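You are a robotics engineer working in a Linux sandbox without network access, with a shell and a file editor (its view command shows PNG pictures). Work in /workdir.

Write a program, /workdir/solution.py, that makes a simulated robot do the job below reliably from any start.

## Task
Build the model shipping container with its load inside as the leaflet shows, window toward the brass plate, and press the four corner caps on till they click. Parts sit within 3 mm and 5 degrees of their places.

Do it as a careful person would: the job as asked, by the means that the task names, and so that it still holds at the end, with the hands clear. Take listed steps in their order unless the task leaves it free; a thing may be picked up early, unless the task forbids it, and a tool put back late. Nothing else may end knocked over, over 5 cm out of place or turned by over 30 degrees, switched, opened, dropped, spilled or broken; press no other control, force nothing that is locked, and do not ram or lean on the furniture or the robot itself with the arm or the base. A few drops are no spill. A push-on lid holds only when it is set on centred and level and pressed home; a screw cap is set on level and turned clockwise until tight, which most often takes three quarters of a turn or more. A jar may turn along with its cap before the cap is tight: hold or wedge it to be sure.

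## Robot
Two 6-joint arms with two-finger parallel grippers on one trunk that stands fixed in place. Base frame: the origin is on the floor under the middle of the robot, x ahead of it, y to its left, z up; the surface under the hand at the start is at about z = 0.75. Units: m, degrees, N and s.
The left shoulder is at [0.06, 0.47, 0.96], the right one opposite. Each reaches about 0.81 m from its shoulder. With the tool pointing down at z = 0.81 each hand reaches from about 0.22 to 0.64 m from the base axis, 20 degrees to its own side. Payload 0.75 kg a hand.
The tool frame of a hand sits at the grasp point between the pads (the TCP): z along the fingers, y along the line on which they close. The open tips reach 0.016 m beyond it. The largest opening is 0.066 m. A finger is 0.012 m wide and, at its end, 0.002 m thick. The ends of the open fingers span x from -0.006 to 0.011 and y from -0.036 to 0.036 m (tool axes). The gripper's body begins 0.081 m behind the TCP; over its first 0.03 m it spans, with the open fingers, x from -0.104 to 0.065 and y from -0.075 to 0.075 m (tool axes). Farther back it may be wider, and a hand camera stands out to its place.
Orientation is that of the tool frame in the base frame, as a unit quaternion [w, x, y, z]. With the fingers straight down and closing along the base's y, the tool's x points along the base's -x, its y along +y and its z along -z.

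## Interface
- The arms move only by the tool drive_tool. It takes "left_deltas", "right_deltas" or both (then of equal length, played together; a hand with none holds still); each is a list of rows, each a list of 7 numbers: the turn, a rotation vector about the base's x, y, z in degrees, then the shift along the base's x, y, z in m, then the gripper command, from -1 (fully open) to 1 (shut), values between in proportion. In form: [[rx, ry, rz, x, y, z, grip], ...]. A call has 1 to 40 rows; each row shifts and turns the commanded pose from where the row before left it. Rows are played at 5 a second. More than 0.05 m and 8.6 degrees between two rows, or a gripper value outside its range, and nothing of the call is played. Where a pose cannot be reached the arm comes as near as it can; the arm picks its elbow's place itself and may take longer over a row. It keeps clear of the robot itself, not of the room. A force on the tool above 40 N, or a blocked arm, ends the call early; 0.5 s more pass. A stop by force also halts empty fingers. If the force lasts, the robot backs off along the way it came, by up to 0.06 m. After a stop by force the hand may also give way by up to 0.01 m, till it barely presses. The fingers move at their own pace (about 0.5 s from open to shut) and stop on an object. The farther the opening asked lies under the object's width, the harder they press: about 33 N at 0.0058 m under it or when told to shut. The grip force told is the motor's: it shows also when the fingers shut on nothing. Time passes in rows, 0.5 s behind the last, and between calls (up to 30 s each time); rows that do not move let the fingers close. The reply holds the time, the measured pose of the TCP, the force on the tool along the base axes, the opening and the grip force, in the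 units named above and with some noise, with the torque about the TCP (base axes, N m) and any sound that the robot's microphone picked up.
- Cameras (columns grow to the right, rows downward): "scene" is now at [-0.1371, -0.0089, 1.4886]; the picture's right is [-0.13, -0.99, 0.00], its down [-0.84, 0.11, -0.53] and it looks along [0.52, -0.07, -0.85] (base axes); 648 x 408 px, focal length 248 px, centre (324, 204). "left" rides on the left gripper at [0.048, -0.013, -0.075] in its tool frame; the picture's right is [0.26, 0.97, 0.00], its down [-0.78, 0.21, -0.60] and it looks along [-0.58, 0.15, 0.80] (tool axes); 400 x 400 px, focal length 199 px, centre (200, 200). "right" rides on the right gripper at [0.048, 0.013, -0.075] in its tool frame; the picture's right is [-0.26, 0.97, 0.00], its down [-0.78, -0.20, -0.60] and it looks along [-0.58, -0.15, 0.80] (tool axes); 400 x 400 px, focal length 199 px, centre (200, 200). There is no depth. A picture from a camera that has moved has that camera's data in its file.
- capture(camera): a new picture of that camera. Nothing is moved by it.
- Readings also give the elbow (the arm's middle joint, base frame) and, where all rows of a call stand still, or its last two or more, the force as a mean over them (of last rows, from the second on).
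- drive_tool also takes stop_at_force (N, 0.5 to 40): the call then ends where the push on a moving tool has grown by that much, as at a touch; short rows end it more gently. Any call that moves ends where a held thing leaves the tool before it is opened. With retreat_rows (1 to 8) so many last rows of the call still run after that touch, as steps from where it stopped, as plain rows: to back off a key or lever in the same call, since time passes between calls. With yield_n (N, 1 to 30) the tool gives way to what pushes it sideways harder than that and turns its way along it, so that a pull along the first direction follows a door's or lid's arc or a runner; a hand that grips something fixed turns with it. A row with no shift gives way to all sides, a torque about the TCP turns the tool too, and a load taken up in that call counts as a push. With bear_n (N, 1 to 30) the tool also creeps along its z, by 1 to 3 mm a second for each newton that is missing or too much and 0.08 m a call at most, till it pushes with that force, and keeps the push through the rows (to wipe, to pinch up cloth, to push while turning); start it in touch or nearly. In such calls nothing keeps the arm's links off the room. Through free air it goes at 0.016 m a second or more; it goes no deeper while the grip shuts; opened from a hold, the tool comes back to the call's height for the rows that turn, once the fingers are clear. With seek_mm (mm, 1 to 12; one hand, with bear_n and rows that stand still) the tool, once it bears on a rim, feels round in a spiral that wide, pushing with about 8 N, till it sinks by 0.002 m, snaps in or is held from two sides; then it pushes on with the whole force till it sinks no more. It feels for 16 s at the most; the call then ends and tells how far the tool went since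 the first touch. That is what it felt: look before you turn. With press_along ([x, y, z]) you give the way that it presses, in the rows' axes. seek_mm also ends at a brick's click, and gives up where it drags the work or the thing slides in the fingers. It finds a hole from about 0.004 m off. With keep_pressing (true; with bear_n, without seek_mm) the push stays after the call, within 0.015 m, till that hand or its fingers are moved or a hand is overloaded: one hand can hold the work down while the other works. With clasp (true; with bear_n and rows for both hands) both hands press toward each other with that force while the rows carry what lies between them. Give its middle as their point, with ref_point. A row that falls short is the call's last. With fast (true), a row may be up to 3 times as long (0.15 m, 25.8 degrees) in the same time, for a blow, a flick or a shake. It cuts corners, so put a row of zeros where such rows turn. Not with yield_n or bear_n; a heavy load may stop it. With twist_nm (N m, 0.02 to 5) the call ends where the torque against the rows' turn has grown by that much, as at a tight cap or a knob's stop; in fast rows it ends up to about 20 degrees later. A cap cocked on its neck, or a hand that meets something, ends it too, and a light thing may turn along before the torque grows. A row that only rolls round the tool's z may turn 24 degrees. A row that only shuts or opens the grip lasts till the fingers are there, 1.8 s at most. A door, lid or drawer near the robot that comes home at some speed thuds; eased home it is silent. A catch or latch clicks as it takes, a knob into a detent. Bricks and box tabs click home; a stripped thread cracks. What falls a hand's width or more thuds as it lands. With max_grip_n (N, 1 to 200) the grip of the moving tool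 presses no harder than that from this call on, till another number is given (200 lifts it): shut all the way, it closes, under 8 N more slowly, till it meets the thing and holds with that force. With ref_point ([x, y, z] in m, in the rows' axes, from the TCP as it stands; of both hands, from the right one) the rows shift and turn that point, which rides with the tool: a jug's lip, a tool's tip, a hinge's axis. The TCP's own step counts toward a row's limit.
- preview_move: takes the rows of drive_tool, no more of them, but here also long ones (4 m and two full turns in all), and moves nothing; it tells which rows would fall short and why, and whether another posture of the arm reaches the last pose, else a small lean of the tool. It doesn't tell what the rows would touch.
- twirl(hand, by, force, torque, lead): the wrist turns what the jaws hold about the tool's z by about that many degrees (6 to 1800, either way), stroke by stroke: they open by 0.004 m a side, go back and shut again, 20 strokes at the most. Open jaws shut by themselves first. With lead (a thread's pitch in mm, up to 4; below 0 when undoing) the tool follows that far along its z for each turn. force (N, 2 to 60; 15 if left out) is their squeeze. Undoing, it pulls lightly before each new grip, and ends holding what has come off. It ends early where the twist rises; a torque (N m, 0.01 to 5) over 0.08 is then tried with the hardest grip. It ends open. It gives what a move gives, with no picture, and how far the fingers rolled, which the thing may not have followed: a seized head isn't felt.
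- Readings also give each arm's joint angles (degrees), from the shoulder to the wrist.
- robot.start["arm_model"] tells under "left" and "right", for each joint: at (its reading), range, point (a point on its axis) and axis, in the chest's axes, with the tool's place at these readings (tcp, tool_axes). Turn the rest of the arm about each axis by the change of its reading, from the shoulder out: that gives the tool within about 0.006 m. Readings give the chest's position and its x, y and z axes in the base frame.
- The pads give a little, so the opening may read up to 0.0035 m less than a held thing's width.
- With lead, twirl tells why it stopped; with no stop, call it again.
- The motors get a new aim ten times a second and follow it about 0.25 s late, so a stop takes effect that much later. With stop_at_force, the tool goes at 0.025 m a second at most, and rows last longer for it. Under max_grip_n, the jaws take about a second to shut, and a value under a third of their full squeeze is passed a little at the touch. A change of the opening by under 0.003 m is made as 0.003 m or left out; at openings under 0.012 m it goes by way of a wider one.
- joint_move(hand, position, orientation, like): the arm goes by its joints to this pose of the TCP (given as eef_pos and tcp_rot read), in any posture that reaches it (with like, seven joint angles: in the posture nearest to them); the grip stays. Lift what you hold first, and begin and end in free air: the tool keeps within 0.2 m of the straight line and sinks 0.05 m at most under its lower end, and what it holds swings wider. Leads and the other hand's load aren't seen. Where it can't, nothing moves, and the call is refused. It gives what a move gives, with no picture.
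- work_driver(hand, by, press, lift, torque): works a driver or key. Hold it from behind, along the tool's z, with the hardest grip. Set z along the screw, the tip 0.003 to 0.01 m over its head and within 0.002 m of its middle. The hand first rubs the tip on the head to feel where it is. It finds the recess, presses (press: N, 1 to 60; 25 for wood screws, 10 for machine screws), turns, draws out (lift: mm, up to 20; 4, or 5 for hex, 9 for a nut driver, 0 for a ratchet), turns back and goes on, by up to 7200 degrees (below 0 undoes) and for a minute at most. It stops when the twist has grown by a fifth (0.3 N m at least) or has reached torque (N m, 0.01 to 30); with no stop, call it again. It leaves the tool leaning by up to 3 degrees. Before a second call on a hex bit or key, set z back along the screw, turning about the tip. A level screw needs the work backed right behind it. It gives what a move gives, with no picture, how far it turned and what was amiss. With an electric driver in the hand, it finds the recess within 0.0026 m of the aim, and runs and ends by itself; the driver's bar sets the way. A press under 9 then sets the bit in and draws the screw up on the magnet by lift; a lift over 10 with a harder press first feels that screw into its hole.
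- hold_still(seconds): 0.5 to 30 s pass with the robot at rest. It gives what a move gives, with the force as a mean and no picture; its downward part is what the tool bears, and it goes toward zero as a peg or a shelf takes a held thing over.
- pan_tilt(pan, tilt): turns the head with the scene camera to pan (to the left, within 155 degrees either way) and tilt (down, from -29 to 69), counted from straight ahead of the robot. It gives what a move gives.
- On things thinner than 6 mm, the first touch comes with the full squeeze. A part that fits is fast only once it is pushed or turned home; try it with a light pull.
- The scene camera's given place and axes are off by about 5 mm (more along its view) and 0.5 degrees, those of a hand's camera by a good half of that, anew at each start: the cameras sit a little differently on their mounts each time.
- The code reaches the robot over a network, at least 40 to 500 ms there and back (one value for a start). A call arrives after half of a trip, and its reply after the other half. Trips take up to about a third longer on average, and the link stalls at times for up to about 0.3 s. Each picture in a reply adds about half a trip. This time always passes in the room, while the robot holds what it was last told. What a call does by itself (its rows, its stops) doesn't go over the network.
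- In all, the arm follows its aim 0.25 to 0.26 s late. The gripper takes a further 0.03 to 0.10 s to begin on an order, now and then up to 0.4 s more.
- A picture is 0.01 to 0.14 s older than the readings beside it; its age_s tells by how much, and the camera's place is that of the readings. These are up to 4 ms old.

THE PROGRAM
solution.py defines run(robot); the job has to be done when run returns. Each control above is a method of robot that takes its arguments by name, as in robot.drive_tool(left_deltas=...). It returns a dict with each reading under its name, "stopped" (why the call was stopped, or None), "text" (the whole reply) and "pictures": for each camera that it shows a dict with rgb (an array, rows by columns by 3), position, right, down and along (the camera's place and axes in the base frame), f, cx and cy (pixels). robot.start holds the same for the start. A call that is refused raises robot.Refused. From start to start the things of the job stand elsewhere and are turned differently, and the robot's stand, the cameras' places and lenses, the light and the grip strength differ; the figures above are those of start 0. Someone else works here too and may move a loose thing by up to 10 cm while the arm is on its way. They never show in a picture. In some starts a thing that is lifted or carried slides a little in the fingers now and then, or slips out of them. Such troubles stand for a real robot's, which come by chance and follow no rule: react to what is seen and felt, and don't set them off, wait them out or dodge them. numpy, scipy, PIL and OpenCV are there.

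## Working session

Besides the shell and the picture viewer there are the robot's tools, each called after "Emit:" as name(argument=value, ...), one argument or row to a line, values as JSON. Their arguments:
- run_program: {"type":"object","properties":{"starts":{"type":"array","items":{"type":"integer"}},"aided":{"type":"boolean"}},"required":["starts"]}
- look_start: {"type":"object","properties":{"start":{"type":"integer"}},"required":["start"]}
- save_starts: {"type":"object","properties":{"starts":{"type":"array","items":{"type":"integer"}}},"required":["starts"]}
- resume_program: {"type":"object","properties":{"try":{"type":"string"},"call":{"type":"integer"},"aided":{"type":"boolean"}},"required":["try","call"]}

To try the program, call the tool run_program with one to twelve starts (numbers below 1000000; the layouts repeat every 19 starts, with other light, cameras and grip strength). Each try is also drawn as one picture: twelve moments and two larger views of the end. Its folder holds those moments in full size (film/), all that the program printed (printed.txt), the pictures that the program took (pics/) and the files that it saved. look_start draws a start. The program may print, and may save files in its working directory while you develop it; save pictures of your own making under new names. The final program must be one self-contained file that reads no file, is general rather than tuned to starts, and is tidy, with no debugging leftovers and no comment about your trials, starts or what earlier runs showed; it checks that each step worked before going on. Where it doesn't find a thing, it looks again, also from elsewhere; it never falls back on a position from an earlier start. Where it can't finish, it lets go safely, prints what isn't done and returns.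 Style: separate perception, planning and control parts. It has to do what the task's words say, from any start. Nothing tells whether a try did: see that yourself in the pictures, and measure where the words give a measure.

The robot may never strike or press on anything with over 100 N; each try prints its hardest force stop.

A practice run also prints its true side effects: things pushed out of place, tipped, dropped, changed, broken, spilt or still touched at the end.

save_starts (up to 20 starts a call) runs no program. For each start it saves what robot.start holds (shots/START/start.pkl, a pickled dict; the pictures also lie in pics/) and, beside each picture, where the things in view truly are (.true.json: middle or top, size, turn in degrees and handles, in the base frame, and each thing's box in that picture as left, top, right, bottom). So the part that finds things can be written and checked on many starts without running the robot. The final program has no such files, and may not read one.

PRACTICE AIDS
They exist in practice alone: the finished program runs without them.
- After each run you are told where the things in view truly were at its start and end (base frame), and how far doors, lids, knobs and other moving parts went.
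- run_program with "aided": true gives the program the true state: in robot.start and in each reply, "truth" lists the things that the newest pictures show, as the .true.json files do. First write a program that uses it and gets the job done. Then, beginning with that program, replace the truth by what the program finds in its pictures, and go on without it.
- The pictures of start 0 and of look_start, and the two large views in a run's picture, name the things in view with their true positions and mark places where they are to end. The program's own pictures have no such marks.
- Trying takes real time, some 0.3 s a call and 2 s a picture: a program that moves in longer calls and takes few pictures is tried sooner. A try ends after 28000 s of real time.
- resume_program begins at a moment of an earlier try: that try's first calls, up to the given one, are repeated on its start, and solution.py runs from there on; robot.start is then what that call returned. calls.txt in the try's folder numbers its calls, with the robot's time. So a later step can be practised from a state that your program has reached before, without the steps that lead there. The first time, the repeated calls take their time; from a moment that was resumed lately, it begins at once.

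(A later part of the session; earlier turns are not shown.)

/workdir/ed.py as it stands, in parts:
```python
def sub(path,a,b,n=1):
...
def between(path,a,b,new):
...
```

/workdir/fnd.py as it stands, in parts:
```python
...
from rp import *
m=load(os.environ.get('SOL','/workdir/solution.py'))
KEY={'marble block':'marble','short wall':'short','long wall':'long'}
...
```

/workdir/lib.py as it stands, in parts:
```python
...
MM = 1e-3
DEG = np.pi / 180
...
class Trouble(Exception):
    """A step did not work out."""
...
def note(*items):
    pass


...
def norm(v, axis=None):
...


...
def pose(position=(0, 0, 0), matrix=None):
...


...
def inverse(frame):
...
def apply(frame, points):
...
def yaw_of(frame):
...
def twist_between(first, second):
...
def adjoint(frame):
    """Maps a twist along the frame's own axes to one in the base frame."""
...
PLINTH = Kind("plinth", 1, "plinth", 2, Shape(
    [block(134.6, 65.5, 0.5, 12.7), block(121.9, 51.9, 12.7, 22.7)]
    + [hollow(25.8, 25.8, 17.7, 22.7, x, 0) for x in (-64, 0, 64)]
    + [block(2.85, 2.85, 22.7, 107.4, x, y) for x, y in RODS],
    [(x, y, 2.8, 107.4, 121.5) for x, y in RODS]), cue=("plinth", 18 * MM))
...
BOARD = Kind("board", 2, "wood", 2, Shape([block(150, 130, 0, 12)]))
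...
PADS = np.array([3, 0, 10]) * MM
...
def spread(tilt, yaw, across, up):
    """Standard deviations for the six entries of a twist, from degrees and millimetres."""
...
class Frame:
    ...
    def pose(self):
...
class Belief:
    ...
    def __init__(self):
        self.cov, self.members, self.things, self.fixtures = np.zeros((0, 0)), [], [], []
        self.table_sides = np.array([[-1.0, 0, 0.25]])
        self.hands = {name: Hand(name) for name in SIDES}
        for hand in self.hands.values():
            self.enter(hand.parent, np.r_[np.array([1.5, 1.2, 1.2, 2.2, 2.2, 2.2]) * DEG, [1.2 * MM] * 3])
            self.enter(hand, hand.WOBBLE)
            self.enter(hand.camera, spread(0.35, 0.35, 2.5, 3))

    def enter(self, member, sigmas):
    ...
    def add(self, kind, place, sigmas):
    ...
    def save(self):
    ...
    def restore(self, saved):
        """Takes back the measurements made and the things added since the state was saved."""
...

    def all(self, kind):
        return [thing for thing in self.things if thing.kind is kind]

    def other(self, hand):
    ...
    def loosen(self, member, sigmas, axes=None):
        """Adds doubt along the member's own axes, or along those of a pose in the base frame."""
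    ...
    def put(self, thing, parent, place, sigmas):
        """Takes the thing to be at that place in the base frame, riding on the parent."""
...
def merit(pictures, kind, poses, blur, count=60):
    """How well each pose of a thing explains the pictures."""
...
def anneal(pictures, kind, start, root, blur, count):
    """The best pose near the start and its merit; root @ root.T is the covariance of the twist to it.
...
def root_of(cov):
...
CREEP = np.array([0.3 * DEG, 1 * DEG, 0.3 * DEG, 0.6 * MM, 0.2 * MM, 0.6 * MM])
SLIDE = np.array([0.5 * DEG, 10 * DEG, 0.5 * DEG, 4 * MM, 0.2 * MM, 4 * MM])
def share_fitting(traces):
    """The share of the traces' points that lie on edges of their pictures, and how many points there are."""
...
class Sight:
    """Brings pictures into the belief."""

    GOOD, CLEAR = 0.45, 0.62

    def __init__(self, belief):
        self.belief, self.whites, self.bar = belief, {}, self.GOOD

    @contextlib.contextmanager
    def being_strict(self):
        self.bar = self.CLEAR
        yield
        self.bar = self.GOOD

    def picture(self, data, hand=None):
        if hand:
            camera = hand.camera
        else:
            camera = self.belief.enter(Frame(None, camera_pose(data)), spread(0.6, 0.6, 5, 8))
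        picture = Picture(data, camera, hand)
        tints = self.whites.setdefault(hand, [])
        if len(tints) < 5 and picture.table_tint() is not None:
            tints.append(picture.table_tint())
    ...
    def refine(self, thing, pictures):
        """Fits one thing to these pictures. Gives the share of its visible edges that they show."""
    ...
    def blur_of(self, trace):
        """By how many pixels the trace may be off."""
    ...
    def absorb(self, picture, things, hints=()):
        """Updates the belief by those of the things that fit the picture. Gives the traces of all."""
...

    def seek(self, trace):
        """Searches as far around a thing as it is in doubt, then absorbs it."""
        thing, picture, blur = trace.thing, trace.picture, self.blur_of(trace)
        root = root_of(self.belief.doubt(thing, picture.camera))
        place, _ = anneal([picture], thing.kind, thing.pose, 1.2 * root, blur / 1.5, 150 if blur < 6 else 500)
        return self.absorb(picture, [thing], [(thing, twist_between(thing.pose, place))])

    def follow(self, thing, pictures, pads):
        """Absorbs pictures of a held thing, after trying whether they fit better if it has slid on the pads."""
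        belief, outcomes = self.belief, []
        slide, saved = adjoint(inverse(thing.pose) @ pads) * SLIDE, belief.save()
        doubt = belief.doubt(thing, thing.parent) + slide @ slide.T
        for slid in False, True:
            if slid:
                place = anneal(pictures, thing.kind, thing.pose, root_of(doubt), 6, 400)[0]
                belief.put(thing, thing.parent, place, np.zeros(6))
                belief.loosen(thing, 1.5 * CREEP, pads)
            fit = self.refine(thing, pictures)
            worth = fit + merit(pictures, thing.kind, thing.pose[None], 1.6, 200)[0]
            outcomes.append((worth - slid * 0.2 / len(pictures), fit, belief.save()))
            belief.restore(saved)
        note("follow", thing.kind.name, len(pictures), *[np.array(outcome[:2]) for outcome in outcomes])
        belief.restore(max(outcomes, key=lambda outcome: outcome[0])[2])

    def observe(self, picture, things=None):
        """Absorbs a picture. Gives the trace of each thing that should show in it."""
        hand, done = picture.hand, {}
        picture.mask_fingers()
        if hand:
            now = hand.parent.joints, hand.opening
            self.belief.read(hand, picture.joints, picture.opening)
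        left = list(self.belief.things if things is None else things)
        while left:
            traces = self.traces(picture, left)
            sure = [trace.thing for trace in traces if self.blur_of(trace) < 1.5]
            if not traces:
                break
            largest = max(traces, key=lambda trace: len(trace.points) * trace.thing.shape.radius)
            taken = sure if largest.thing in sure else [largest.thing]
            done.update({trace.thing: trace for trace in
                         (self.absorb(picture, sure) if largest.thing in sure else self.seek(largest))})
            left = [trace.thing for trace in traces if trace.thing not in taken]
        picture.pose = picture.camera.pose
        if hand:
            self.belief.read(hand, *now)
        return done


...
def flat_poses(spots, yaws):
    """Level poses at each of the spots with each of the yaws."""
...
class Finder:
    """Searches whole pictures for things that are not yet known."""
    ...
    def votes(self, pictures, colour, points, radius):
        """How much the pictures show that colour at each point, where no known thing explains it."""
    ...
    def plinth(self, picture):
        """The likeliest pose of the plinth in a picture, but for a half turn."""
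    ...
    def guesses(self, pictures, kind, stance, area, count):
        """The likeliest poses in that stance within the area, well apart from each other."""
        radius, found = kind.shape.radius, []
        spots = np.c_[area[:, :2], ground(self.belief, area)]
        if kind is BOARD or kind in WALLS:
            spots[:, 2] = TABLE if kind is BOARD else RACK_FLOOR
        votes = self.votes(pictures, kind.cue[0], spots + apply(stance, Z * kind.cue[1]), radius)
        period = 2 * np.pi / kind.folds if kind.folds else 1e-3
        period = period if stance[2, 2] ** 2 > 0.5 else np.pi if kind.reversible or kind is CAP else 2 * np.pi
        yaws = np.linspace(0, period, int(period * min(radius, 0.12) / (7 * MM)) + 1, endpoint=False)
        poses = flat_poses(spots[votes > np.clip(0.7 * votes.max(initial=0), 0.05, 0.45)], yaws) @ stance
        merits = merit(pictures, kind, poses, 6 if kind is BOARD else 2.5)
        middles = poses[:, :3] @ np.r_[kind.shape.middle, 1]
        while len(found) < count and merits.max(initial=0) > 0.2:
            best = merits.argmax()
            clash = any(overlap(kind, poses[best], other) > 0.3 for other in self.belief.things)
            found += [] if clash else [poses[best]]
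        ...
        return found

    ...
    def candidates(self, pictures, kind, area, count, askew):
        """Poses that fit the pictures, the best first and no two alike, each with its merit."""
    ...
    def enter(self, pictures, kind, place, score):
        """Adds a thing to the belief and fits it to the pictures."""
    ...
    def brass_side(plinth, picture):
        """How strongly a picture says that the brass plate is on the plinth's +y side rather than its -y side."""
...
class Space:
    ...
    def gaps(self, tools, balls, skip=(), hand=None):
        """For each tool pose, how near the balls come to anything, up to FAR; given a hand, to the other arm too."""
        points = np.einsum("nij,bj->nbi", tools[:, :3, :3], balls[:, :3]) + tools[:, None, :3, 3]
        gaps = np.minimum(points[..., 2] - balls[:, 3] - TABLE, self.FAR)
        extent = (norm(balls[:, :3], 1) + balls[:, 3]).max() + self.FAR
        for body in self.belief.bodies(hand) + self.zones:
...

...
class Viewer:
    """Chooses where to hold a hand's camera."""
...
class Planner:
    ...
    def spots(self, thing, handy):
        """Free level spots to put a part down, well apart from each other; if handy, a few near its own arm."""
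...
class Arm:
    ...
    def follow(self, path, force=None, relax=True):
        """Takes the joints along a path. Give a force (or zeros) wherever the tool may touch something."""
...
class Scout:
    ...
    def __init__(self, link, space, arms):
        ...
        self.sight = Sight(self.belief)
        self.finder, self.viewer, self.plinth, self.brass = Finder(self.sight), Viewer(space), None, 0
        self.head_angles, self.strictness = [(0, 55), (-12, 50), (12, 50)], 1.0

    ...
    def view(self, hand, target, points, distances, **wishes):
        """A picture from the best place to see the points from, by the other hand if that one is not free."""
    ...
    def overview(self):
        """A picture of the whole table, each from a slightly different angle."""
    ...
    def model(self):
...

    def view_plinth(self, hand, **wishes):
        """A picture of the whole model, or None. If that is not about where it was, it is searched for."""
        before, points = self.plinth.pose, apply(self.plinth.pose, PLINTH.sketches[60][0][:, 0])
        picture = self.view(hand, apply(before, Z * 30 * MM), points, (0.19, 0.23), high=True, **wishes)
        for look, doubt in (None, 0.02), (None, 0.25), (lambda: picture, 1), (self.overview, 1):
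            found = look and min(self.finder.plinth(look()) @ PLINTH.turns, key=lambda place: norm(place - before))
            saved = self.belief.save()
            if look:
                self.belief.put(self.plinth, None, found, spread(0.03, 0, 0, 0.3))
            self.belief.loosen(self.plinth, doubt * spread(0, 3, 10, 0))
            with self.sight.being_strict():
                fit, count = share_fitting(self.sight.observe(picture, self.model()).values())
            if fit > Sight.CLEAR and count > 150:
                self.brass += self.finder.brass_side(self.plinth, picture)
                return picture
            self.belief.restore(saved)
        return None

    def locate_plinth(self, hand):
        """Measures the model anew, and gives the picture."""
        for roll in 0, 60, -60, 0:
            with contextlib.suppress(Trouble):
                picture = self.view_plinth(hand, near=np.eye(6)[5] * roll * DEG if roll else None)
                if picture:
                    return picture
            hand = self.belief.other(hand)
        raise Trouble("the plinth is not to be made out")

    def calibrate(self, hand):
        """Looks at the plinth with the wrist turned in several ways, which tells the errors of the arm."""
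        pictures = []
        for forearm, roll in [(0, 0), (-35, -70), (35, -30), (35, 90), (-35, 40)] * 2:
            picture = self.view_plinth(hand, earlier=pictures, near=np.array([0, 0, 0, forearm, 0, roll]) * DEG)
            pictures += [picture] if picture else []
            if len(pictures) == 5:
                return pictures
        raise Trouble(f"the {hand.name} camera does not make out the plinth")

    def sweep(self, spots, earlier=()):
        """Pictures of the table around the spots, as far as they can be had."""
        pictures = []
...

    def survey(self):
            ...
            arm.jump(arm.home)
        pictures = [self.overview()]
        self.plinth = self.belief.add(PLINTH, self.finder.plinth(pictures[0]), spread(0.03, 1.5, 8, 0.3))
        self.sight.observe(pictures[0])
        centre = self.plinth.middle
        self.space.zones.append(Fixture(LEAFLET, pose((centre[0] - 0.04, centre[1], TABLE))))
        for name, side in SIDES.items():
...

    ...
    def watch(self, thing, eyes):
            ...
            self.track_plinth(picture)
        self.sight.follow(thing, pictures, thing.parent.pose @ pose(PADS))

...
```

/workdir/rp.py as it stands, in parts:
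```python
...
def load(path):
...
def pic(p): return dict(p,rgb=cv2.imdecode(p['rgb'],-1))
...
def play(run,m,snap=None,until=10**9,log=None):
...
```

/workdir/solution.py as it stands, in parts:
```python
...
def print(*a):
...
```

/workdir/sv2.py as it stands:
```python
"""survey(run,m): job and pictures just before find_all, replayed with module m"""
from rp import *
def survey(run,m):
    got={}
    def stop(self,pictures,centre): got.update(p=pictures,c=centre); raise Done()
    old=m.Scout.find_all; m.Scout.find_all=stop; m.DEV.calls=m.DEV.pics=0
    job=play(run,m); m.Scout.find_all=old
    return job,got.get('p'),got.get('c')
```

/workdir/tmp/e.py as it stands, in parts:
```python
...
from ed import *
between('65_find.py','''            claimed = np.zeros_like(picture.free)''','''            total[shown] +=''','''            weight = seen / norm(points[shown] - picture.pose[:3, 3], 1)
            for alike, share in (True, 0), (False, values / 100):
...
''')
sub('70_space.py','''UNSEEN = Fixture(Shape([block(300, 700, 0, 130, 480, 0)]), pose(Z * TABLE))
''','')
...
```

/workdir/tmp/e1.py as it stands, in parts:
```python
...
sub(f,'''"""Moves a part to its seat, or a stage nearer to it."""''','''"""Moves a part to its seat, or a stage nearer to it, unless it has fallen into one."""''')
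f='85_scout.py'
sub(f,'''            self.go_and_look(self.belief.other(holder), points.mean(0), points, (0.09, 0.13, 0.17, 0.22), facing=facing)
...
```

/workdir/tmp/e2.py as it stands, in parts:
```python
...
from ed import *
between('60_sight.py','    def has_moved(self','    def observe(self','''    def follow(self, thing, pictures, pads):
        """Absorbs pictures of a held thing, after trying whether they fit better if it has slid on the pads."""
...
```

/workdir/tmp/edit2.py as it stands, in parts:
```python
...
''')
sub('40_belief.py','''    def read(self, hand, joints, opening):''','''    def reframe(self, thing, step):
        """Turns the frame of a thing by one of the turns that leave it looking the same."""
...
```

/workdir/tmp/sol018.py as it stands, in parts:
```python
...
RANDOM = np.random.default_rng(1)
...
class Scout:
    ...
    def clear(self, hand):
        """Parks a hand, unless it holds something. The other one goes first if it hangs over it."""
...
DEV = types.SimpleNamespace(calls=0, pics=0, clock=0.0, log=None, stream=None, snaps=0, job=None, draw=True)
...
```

View /workdir/tmp/a.png

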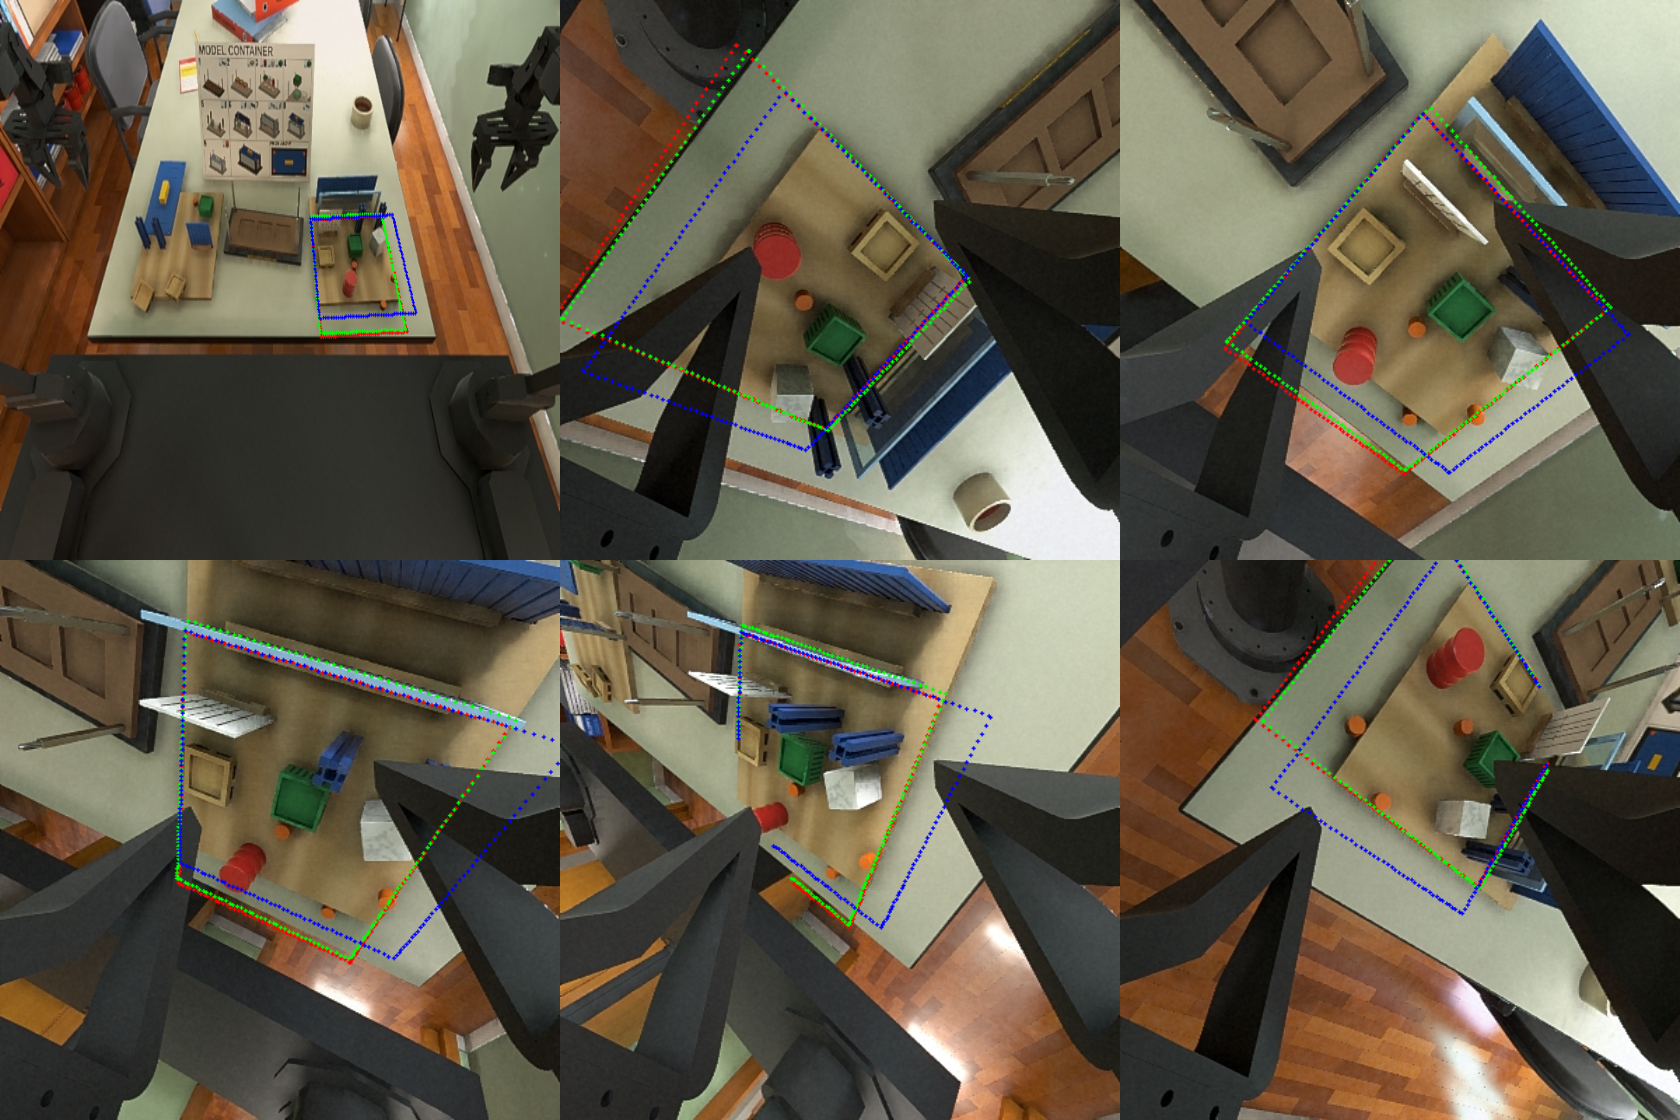

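```bash
cd /workdir; python3 - <<'EOF'
from ed import *
# 1 memory
sub('70_space.py','''        """For each tool pose, how near the balls come to anything, up to FAR; given a hand, to the other arm too."""
''','''        """For each tool pose, how near the balls come to anything, up to FAR; given a hand, to the other arm too."""
        if len(tools) > 600:
            return np.concatenate([self.gaps(some, balls, skip, hand) for some in np.array_split(tools, 2)])
''')
# 2 calibration
sub('40_belief.py','[1.5, 1.2, 1.2, 2.2, 2.2, 2.2]','[1.3, 0.6, 0.6, 2.6, 1.8, 2.6]')
sub('40_belief.py','''    def all(self, kind):''','''    @contextlib.contextmanager
    def trial(self):
        saved = self.save()
        yield
        self.restore(saved)

    def all(self, kind):''')
between('60_sight.py','    def seek(self, trace):','    def observe(self','''    def seek(self, trace):
        """Searches as far around a thing as it is in doubt, and absorbs it. A wide search is made several times."""
        thing, picture, blur, outcomes = trace.thing, trace.picture, self.blur_of(trace), []
        root = 1.2 * root_of(self.belief.doubt(thing, picture.camera))
        while len(outcomes) < (1 if blur < 6 else 4) and all(fit < 0.9 for fit, _, _ in outcomes):
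            with self.belief.trial():
                picture.pose = picture.camera.pose
                place = anneal([picture], thing.kind, thing.pose, root, blur / 1.5, 150 if blur < 6 else 500)[0]
                traces = self.absorb(picture, [thing], [(thing, twist_between(thing.pose, place))])
                outcomes.append((share_fitting(traces)[0], traces, self.belief.save()))
        _, traces, state = max(outcomes, key=lambda outcome: outcome[0])
        self.belief.restore(state)
        return traces

    def reconsider(self, thing, pictures, axes, shift, margin):
        """Fits a thing to the pictures where it is thought to be, or shifted along the axes if that is better.

        The shift is a pair of twists: how far it may have gone, and how well a search tells where to.
        """
        belief, outcomes = self.belief, []
        root = adjoint(inverse(thing.pose) @ axes) * shift[0]
        root = root_of(belief.doubt(thing, thing.parent) + root @ root.T)
        for gone in False, True:
            with belief.trial():
                if gone:
                    belief.put(thing, thing.parent, anneal(pictures, thing.kind, thing.pose, root, 6, 400)[0], 0 * shift[1])
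                    belief.loosen(thing, shift[1], axes)
                fit = self.refine(thing, pictures)
                worth = fit + merit(pictures, thing.kind, thing.pose[None], 1.6, 200)[0]
                outcomes.append((worth - gone * margin, fit, belief.save()))
        note("reconsider", thing.kind.name, len(pictures), *[np.array(outcome[:2]) for outcome in outcomes])
        _, fit, state = max(outcomes, key=lambda outcome: outcome[0])
        belief.restore(state)
        return fit

''')
sub('85_scout.py','self.sight.follow(thing, pictures, thing.parent.pose @ pose(PADS))','self.sight.reconsider(thing, pictures, thing.parent.pose @ pose(PADS), (SLIDE, 1.5 * CREEP), 0.2 / len(eyes))')
between('85_scout.py','    def view_plinth(self','    def sweep(self','''    def view_plinth(self, hand, **wishes):
        place = self.plinth.pose
        return self.view(hand, apply(place, Z * 30 * MM), apply(place, PLINTH.sketches[60][0][:, 0]), (0.19, 0.23),
                         high=True, **wishes)

    def spot_plinth(self, picture):
        """Takes the plinth to be where a search of the whole picture finds it, turned as little as may be."""
        found = min(self.finder.plinth(picture) @ PLINTH.turns, key=lambda place: norm(place - self.plinth.pose))
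        self.belief.put(self.plinth, None, found, spread(0.03, 0, 0, 0.3))

    def measure_model(self, picture):
        """Whether a picture shows the whole model. If that is not about where it was, it is searched for."""
        for look, doubt in (None, 0.02), (None, 0.25), (lambda: picture, 1), (self.overview, 1):
            searched, saved = look and look(), self.belief.save()
            if searched:
                self.spot_plinth(searched)
            self.belief.loosen(self.plinth, doubt * spread(0, 3, 10, 0))
            with self.sight.being_strict():
                fit, count = share_fitting(self.sight.observe(picture, self.model()).values())
            if fit > Sight.CLEAR and count > 150:
                return True
            self.belief.restore(saved)
        return False

    def locate_plinth(self, hand):
        """Measures the model anew."""
        for roll in 0, 60, -60, 0:
            with contextlib.suppress(Trouble):
                if self.measure_model(self.view_plinth(hand, near=np.eye(6)[5] * roll * DEG if roll else None)):
                    return
            hand = self.belief.other(hand)
        raise Trouble("the plinth is not to be made out")

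    def calibrate(self, hand):
        """Looks at the plinth with the wrist turned in several ways, which tells the errors of the arm.

        If the pictures do not all agree in the end, the plinth is searched for and it begins again.
        """
        for bar in 0.72, 0.68, 0.64, 0.6, 0.56:
            pictures, saved = [], self.belief.save()
            for forearm, roll in (0, 0), (-35, -70), (35, -30), (35, 90), (-35, 40):
                joints = np.array([0, 0, 0, forearm, 0, roll]) * DEG
                pictures.append(self.view_plinth(hand, earlier=pictures, near=joints))
                if self.sight.refine(self.plinth, pictures[-1:]) < Sight.GOOD:
                    break
            with self.belief.trial():
                fits = [self.sight.refine(self.plinth, [picture]) for picture in pictures]
            note("calibration", np.array(fits))
            if len(fits) == 5 and min(fits) > bar:
                self.brass += sum(self.finder.brass_side(self.plinth, picture) for picture in pictures)
                return pictures
            self.belief.restore(saved)
            self.glimpse_plinth()
        raise Trouble(f"the {hand.name} camera does not make out the plinth")

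    def glimpse_plinth(self):
        """Finds the plinth in a picture of the whole table, and gives that."""
        picture = self.overview()
        self.spot_plinth(picture)
        self.belief.loosen(self.plinth, spread(0, 1.5, 8, 0))
        self.sight.observe(picture)
        return picture

''')
sub('85_scout.py','''        pictures = [self.overview()]
        self.plinth = self.belief.add(PLINTH, self.finder.plinth(pictures[0]), spread(0.03, 1.5, 8, 0.3))
        self.sight.observe(pictures[0])
        centre = self.plinth.middle
''','''        pictures = [self.glimpse_plinth()]
        centre = self.plinth.middle
''')
sub('85_scout.py','''        self.finder, self.viewer, self.plinth, self.brass = Finder(self.sight), Viewer(space), None, 0
''','''        self.finder, self.viewer = Finder(self.sight), Viewer(space)
        self.plinth, self.brass = self.belief.add(PLINTH, np.eye(4), np.zeros(6)), 0
''')
# 5 boards
sub('65_find.py','''        poses = flat_poses(spots[votes > np.clip(0.7 * votes.max(initial=0), 0.05, 0.45)], yaws) @ stance
''','''        likely = (votes > np.clip(0.7 * votes.max(initial=0), 0.05, 0.45)) | (kind is BOARD)
        poses = flat_poses(spots[likely], yaws) @ stance
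''')
EOF
./build.sh dev; python3 lint.py lib.py
cat > tmp/b2.py <<'EOF'
import sys,time; sys.path.insert(0,'/workdir')
from sv2 import *
m=load('/workdir/solution.py')
for run in sys.argv[1:]:
    run=run.replace('runs/','')
    job,P,c=survey(run,m)
    if P is None: print(run,'no replay'); continue
    F=job.scout.finder; t0=time.process_time()
    for p in P: F.sight.place(p)
    o=run
    for side in 1,-1:
        area=F.AREA[::3]; near=(np.abs(area[:,:2]-c[:2]-(-.04,.3*side))<(.13,.14)).all(1)
        R=[]
        for pl,s in F.candidates(P,m.BOARD,area[near],10,False)[:6]:
            with job.belief.trial(): t=F.enter(P,m.BOARD,pl,s); R.append((t.worth,t.pose))
        R.sort(key=lambda r:-r[0]); w=[r[0] for r in R if np.linalg.norm((r[1]-R[0][1])[:3,3])>.012]
        o+=' | %.2f (%.2f) %s yaw %.0f'%(R[0][0],max(w+[0]),((R[0][1][:2,3]-c[:2])*1e3).round(),m.yaw_of(R[0][1])/m.DEG)
    print(o,'%.0fs'%(time.process_time()-t0),flush=True)
EOF
(python3 tmp/b2.py runs/018_* > tmp/c1.txt 2>&1 &  python3 tmp/b2.py runs/017_* > tmp/c2.txt 2>&1; wait); cat tmp/c1.txt tmp/c2.txt
```

```text
unused ['run']
unknown attrs ['Refused', 'T', 'append', 'astype', 'clip', 'copy', 'get', 'items', 'max', 'min', 'pop', 'setdefault', 'sum', 'tolist']
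018_start20 | 1.56 (1.29) [-18. 314.] yaw 0 | 1.40 (1.10) [ -11. -287.] yaw -0 6s
018_start21 | 1.39 (1.18) [-44. 331.] yaw 7 | 1.48 (1.30) [ -22. -255.] yaw 1 6s
diverged at 14 capture pan_tilt
018_start22 no replay
018_start23 | 1.55 (1.03) [-43. 303.] yaw 176 | 1.65 (1.38) [ -39. -297.] yaw 0 7s
018_start24 | 1.28 (0.94) [ -6. 289.] yaw -2 | 1.49 (1.45) [ -13. -293.] yaw 2 7s
018_start25 | 1.34 (1.11) [-32. 267.] yaw -180 | 1.34 (1.23) [ -42. -330.] yaw -0 7s
diverged at 24 capture drive_tool
018_start26 no replay
018_start27 | 1.52 (1.08) [-37. 312.] yaw 2 | 1.47 (1.29) [ -24. -284.] yaw 0 6s
018_start28 | 1.34 (1.19) [-23. 298.] yaw -0 | 1.51 (1.31) [ -14. -302.] yaw -180 7s
018_start29 | 1.38 (0.98) [-14. 296.] yaw 179 | 1.57 (1.26) [ -24. -298.] yaw 2 7s
018_start30 | 1.58 (1.21) [-39. 287.] yaw -0 | 1.66 (1.32) [ -57. -322.] yaw -179 6s
018_start32 | 1.45 (1.15) [ -4. 292.] yaw -3 | 1.51 (1.34) [  -5. -292.] yaw 0 6s
017_start1 | 1.51 (1.18) [-10. 313.] yaw -0 | 1.28 (1.09) [  -9. -286.] yaw -0 7s
017_start12 | 1.41 (1.06) [-19. 305.] yaw 178 | 1.35 (1.19) [  -7. -304.] yaw 6 6s
017_start14 | 1.50 (1.09) [-24. 326.] yaw -1 | 1.68 (1.47) [ -46. -274.] yaw 179 7s
017_start15 | 1.45 (1.28) [-31. 298.] yaw -0 | 1.47 (1.24) [ -38. -303.] yaw 180 6s
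017_start16 | 1.34 (1.14) [-56. 293.] yaw 1 | 1.58 (1.27) [ -20. -280.] yaw -1 7s
017_start17 | 1.56 (1.37) [-19. 282.] yaw 1 | 1.56 (1.25) [ -35. -306.] yaw 180 6s
diverged at 17 capture drive_tool
017_start18 no replay
017_start3 | 1.61 (1.08) [-26. 300.] yaw 0 | 1.56 (1.40) [ -25. -291.] yaw -4 7s
diverged at 22 capture drive_tool
017_start5 no replay
diverged at 20 capture drive_tool
017_start6 no replay
diverged at 45 capture drive_tool
017_start7 no replay
017_start8 | 1.57 (1.16) [-37. 304.] yaw 2 | 1.67 (1.27) [ -23. -294.] yaw 180 7s
```

```bash
cd /workdir; python3 sh.py 018_start23 49 100; python3 tr.py 018_start23 66 84 right plinth | cut -c1-150; grep "c79 " runs/018_start23/log.txt | head -3
```

```text
c49 p23 t96 brass 10.605
c49 p23 t96 found board 0.767 0.783 [0.471 0.25 0.756] 0.018
c49 p23 t96 found board 0.798 0.839 [ 0.474 -0.35 0.756] 0.011
c49 p23 t96 found roof 0.968 0.950 [0.582 0.352 0.773] 0.105
c49 p23 t96 found long wall 0.895 0.955 [ 0.604 -0.35 0.796] 0.310
c49 p23 t96 found window 0.693 0.724 [ 0.555 -0.35 0.797] 2.217
c49 p23 t96 found short wall 0.987 0.874 [0.446 0.17 0.796] 0.404
c49 p23 t96 found bin 0.952 0.875 [0.339 0.15 0.778] 0.034
c49 p23 t96 found bin 0.933 0.866 [ 0.433 -0.346 0.778] 0.012
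c49 p23 t96 found drum 1.091 0.908 [ 0.273 -0.246 0.767] 89.953
c49 p23 t96 found post 0.820 0.895 [0.46 0.36 0.8 ] 0.058
c49 p23 t96 found post 0.773 0.925 [ 0.5 -0.38 0.8 ] 0.046
c49 p23 t96 found post 0.766 0.926 [0.45 0.3 0.8 ] 0.030
c49 p23 t96 found post 0.740 0.885 [ 0.5 -0.45 0.8 ] 0.042
c49 p23 t96 found door 0.865 0.769 [ 0.502 -0.275 0.796] 3.443
c49 p23 t96 found marble block 0.878 0.927 [ 0.433 -0.433 0.784] 0.017
c49 p23 t96 found cap 0.950 0.950 [ 0.367 -0.279 0.769] 0.009
c49 p23 t96 found cap 0.906 0.940 [ 0.383 -0.363 0.768] 0.030
c49 p23 t96 found cap 0.895 0.913 [ 0.388 -0.399 0.768] 0.001
c49 p23 t96 found cap 0.855 0.937 [0.422 0.273 0.769] 0.017
c49 p23 t96 found pallet 0.955 0.956 [ 0.433 -0.259 0.77 ] 0.046
c49 p23 t96 found pallet 0.881 0.963 [0.519 0.138 0.77 ] 0.027
c49 p23 t96 found pallet 0.878 0.931 [0.408 0.345 0.77 ] 0.038
c49 p23 t96 calib left [-0.89 -0.04 0.14 2.56 1.51 1.32] [-0.03 0.67 1.11] mount [-0.03 -0.09 -0.14 2.02 2.11 -2.65] sd [0.037 0.207 0.276 0.369 0.219 0.223]
c49 p23 t96 calib right [ 0.38 0.18 0.17 -1.07 0.5 0.31] [-1.45 -0.74 2.44] mount [-0.17 -0.16 -0.07 -1.1 2.03 5.02] sd [0.032 0.207 0.275 0.322 0.292 0.321]
c49 p23 t96 === FILL pallet [-0.064 0. 0.018] plinth [ 0.51 -0.06 -1.65]
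c49 p23 t96 slide 17.972 [(np.float64(3.5730424767692606), np.int64(35))]
c53 p24 t135 settled 0 [-0.093 0.081 -0.003 0.545 0.022 -0.136]
c57 p24 t143 settled 2 [-0.07 0.1 0.08 1.07 0.02 3.04]
c58 p24 t144 shut 5.800
c59 p24 t147 drag [ 1.46 1.55 -0.08] [-5.93 0.23 0.03]
c60 p24 t149 drag [0.99 2.56 0.06] [-6.73 1.53 0.84]
c61 p24 t151 drag [ 2.85 3.1 -0.16] [-6.72 2.23 1.06]
c62 p24 t153 drag [ 3.3 2.59 -0.27] [-6.23 2.37 0.84]
c63 p24 t155 drag [ 0.646 0.285 -0.191] [-5.98 2.18 0.58]
c64 p24 t157 drag [-0.82 -0.04 -0.21] [-6.26 2.42 0.72]
c65 p24 t159 drag [-2.22 -0.87 -0.43] [-6.68 2.51 0.73]
c66 p24 t161 drag [-2.02 -0.77 -0.43] [-7.06 2.59 0.73]
c71 p25 t170 slide 3.019 [(np.float64(2.2755888739535943), np.int64(163))]
c76 p26 t185 settled 1 [-0.1 0.34 -0.01 0.88 -1.18 -0.01]
c77 p26 t187 REPLY drive_tool stopped in row 6 (right hand): the force on the tool passed its limit at 64 N (the readings are from after the stop); the commanded pose is 
c79 p26 t192 PRINT While sliding the plinth, the right arm was stopped (stopped in row 6 (right hand): the force on the tool passed its limit at 64 N (the readings are fr
c81 p27 t195 slide 4.149 [(np.float64(2.244547166335832), np.int64(227))]
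c83 p28 t200 settled 0 [ 0.1 0.08 0.39 0.26 -1.19 -0.03]
c85 p28 t205 settled 1 [-0.137 0.038 0.195 0.09 -0.268 -0.19 ]
c86 p28 t206 shut 5.800
c87 p28 t209 drag [-3.73 5.81 -0.3 ] [-6.11 0.77 -0.31]
c88 p28 t211 drag [-5.61 9.63 -0.39] [-5.88 2.48 -1.09]
c89 p28 t213 drag [-6.83 9.8 -0.47] [-6.33 3.93 -1.57]
c90 p28 t215 drag [-5.1 5.95 -0.46] [-7.06 4.61 -1.69]
c91 p28 t217 drag [-2.88 3.32 -0.54] [-7.3 5.15 -2.04]
c92 p28 t219 drag [-0.681 0.485 -0.422] [-7.34 5.27 -2.28]
c93 p28 t221 drag [ 1.01 -1.53 -0.68] [-7.05 5.18 -2.73]
c94 p28 t223 drag [ 1.22 -1.63 -0.59] [-6.73 5.07 -3.15]
c99 p29 t233 slide 1.083 []
c99 p29 t233 plan direct 0.949
c99 p29 t233 move pallet left [0.519 0.139 0.77 ] 0.032 True
66 t161.0 drive 0 [ 360.4 -500.3 1051.8] [0.5, 0.0, -0.4] 0.0659 0.0 
67 t162.1 drive 0 [ 360.4 -500.3 1051.8] [0.3, -0.8, -0.2] 0.0659 0.0 
68 t163.3 drive 0 [ 360.4 -500.3 1051.8] [0.2, -0.6, 0.1] 0.0659 0.0 
69 t167.3 drive 0 [ 360.4 -500.3 1051.9] [1.3, -0.3, 0.4] 0.0659 0.2 
70 t170.4 drive 0 [ 360.4 -500.3 1051.9] [-0.6, 0.2, 0.6] 0.0659 0.1 
71     [([0.436, -0.037, 0.811], -73.0, 0)]
72 t176.2 drive 0 [ 360.4 -500.3 1051.9] [0.3, -0.2, 0.6] 0.0659 0.1 
73 t177.4 drive 2 [ 360.6 -500.3 1051.8] [1.0, 0.4, 1.1] 0.0224 0.0 
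74 t182.2 drive 21 [ 429.7 -154.6  890.6] [1.0, 1.7, -0.4] 0.0224 0.0 
75     [([0.455, -0.061, 0.811], -73.0, 0)]
76 t185.0 drive 9 [ 443.1 -168.8  890.4] [0.3, -0.3, 0.2] 0.0224 0.0 
77 t186.8 drive 13 [ 443.8 -168.9  889.6] [-3.0, -1.6, 5.2] 0.0227 0.9 stopped in row 6 (right hand): the force on the tool passed 
78 t187.7 joint 0 [ 443.8 -169.   889.7] [-0.1, -1.0, 0.6] 0.0224 0.1 
79 t191.9 drive 17 [ 442.2 -169.9  973.7] [0.5, 0.0, -0.2] 0.0224 0.1 
80 t195.3 drive 13 [334.6 -27.8 983.9] [-0.7, -0.5, -1.0] 0.0224 0.0 
81     []
82 t199.9 drive 16 [ 527.8 -149.   890.5] [-2.8, -1.3, -0.4] 0.0224 0.0 
83     []
84 t203.3 drive 13 [ 527.7 -148.3  808.4] [-0.2, 0.2, 0.1] 0.0224 0.1 
c79 p26 t192  PRINT While sliding the plinth, the right arm was stopped (stopped in row 6 (right hand): the force on the tool passed its limit at 64 N (the readings are from after the stop); the commanded pose is now the measured one).
```

```bash
cd /workdir; python3 sh.py 018_start23 70 82 f; python3 sh.py 018_start23 ov 24 26 27
```

```text
c71 p25 t170 saw l plint:0.93/903 1
c71 p25 t170 slide 3.019 [(np.float64(2.2755888739535943), np.int64(163))]
c75 p26 t182 saw r plint:0.15/566 5
c75 p26 t182 saw r plint:0.53/572 5
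c76 p26 t185 settled 1 [-0.1 0.34 -0.01 0.88 -1.18 -0.01]
c77 p26 t187 REPLY drive_tool stopped in row 6 (right hand): the force on the tool passed its limit at 64 N (the readings are from after the stop); the commanded pose is 
c79 p26 t192 PRINT While sliding the plinth, the right arm was stopped (stopped in row 6 (right hand): the force on the tool passed its limit at 64 N (the readings are fr
c81 p27 t195 saw r plint:0.62/617 1
c81 p27 t195 saw r plint:0.69/626 1
c81 p27 t195 slide 4.149 [(np.float64(2.244547166335832), np.int64(227))]
```

View /workdir/tmp/a.png

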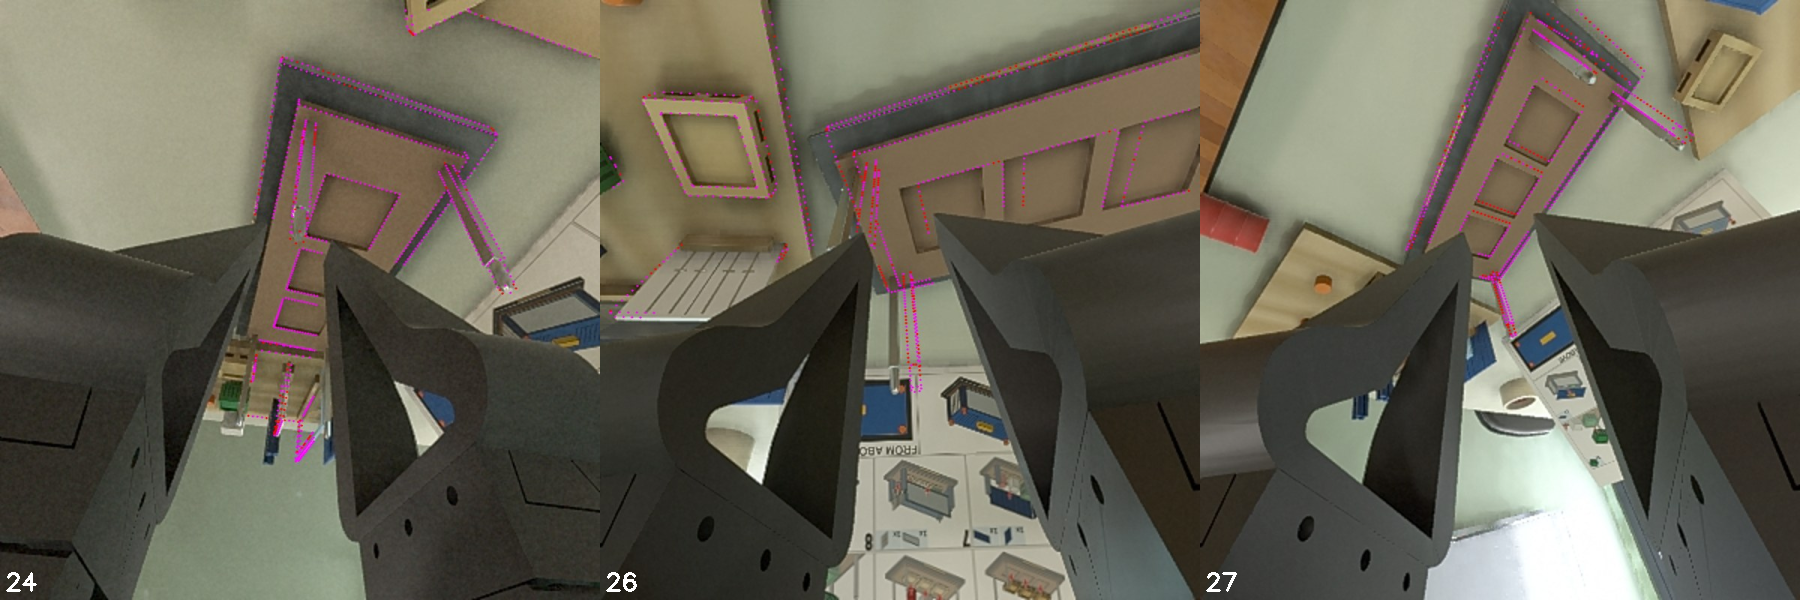

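```bash
cd /workdir; cat > tmp/f1.py <<'EOF'
import sys,time; sys.path.insert(0,'/workdir')
from rp import *
m=load('/workdir/tmp/sol018.py')
R=[]
old=m.Sight.observe
def obs(self,pic,things=None):
    done=old(self,pic,things)
    for t,tr in done.items():
        if t.kind is m.PLINTH and pic.hand and getattr(pic,'number',-9)>=m.DEV.pics-1:
            hits=tr.clarity*(np.abs(tr.offsets)<.8+.3e-3/tr.pixel); w=np.abs(tr.tangents).argmax(1); n=np.bincount(w,minlength=3)
            mod=[done[x] for x in done if x.parent is t and x.sure]
            R.append((m.DEV.calls,len(hits),tr.fit,np.average(hits,weights=1/np.maximum(n,50)[w]),*(np.bincount(w,hits,3)/np.maximum(n,1)),*n,m.share_fitting(mod+[tr])[0],m.share_fitting(mod+[tr])[1]))
    return done
m.Sight.observe=obs
for run in sys.argv[1:]:
    R.clear(); m.DEV.calls=m.DEV.pics=0; m.RANDOM.bit_generator.state=np.random.default_rng(1).bit_generator.state; play(run,m); A=np.array(R); np.save(f'/workdir/tmp/f1_{run}.npy',A)
    B=A[A[:,1]>120]; print(run,m.DEV.calls,len(B),'old',np.percentile(B[:,2],[1,5,20,50]),'new',np.percentile(B[:,3],[1,5,20,50]),'model',np.percentile(B[:,10],[1,5,20,50])); print(B[B[:,3]<.62],flush=True)
EOF
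(python3 tmp/f1.py 018_start23 018_start25 > tmp/c1.txt 2>&1 &  python3 tmp/f1.py 018_start30 018_start24 > tmp/c2.txt 2>&1; wait); cat tmp/c1.txt tmp/c2.txt
```

```text
c79 While sliding the plinth, the right arm was stopped (stopped in row 6 (right hand): the force on the tool passed its limit at 64 N (the readings are from after the stop); the commanded pose is now the measured one).
018_start23 778 143 old [0.53 0.77 0.92 0.95] new [0.44 0.79 0.92 0.95] model [0.53 0.8  0.91 0.94]
[[ 75.   566.     0.15   0.13   0.24   0.05   0.11 227.   148.   191.     0.15 569.  ]
 [ 75.   572.     0.53   0.45   0.92   0.35   0.07 264.   127.   181.     0.52 575.  ]
 [ 81.   617.     0.62   0.53   0.88   0.38   0.32 314.   115.   188.     0.61 620.  ]
 [ 81.   626.     0.69   0.59   0.91   0.22   0.63 315.   122.   189.     0.69 629.  ]
 [ 83.   641.     0.54   0.44   0.92   0.1    0.3  296.   159.   186.     0.53 644.  ]]
018_start25 770 136 old [0.74 0.8  0.83 0.9 ] new [0.74 0.77 0.83 0.89] model [0.78 0.79 0.82 0.9 ]
[]
018_start30 759 140 old [0.69 0.79 0.87 0.93] new [0.7  0.79 0.86 0.92] model [0.77 0.8  0.85 0.91]
[]
018_start24 717 126 old [0.74 0.78 0.88 0.92] new [0.74 0.77 0.86 0.91] model [0.73 0.77 0.84 0.9 ]
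[]
```

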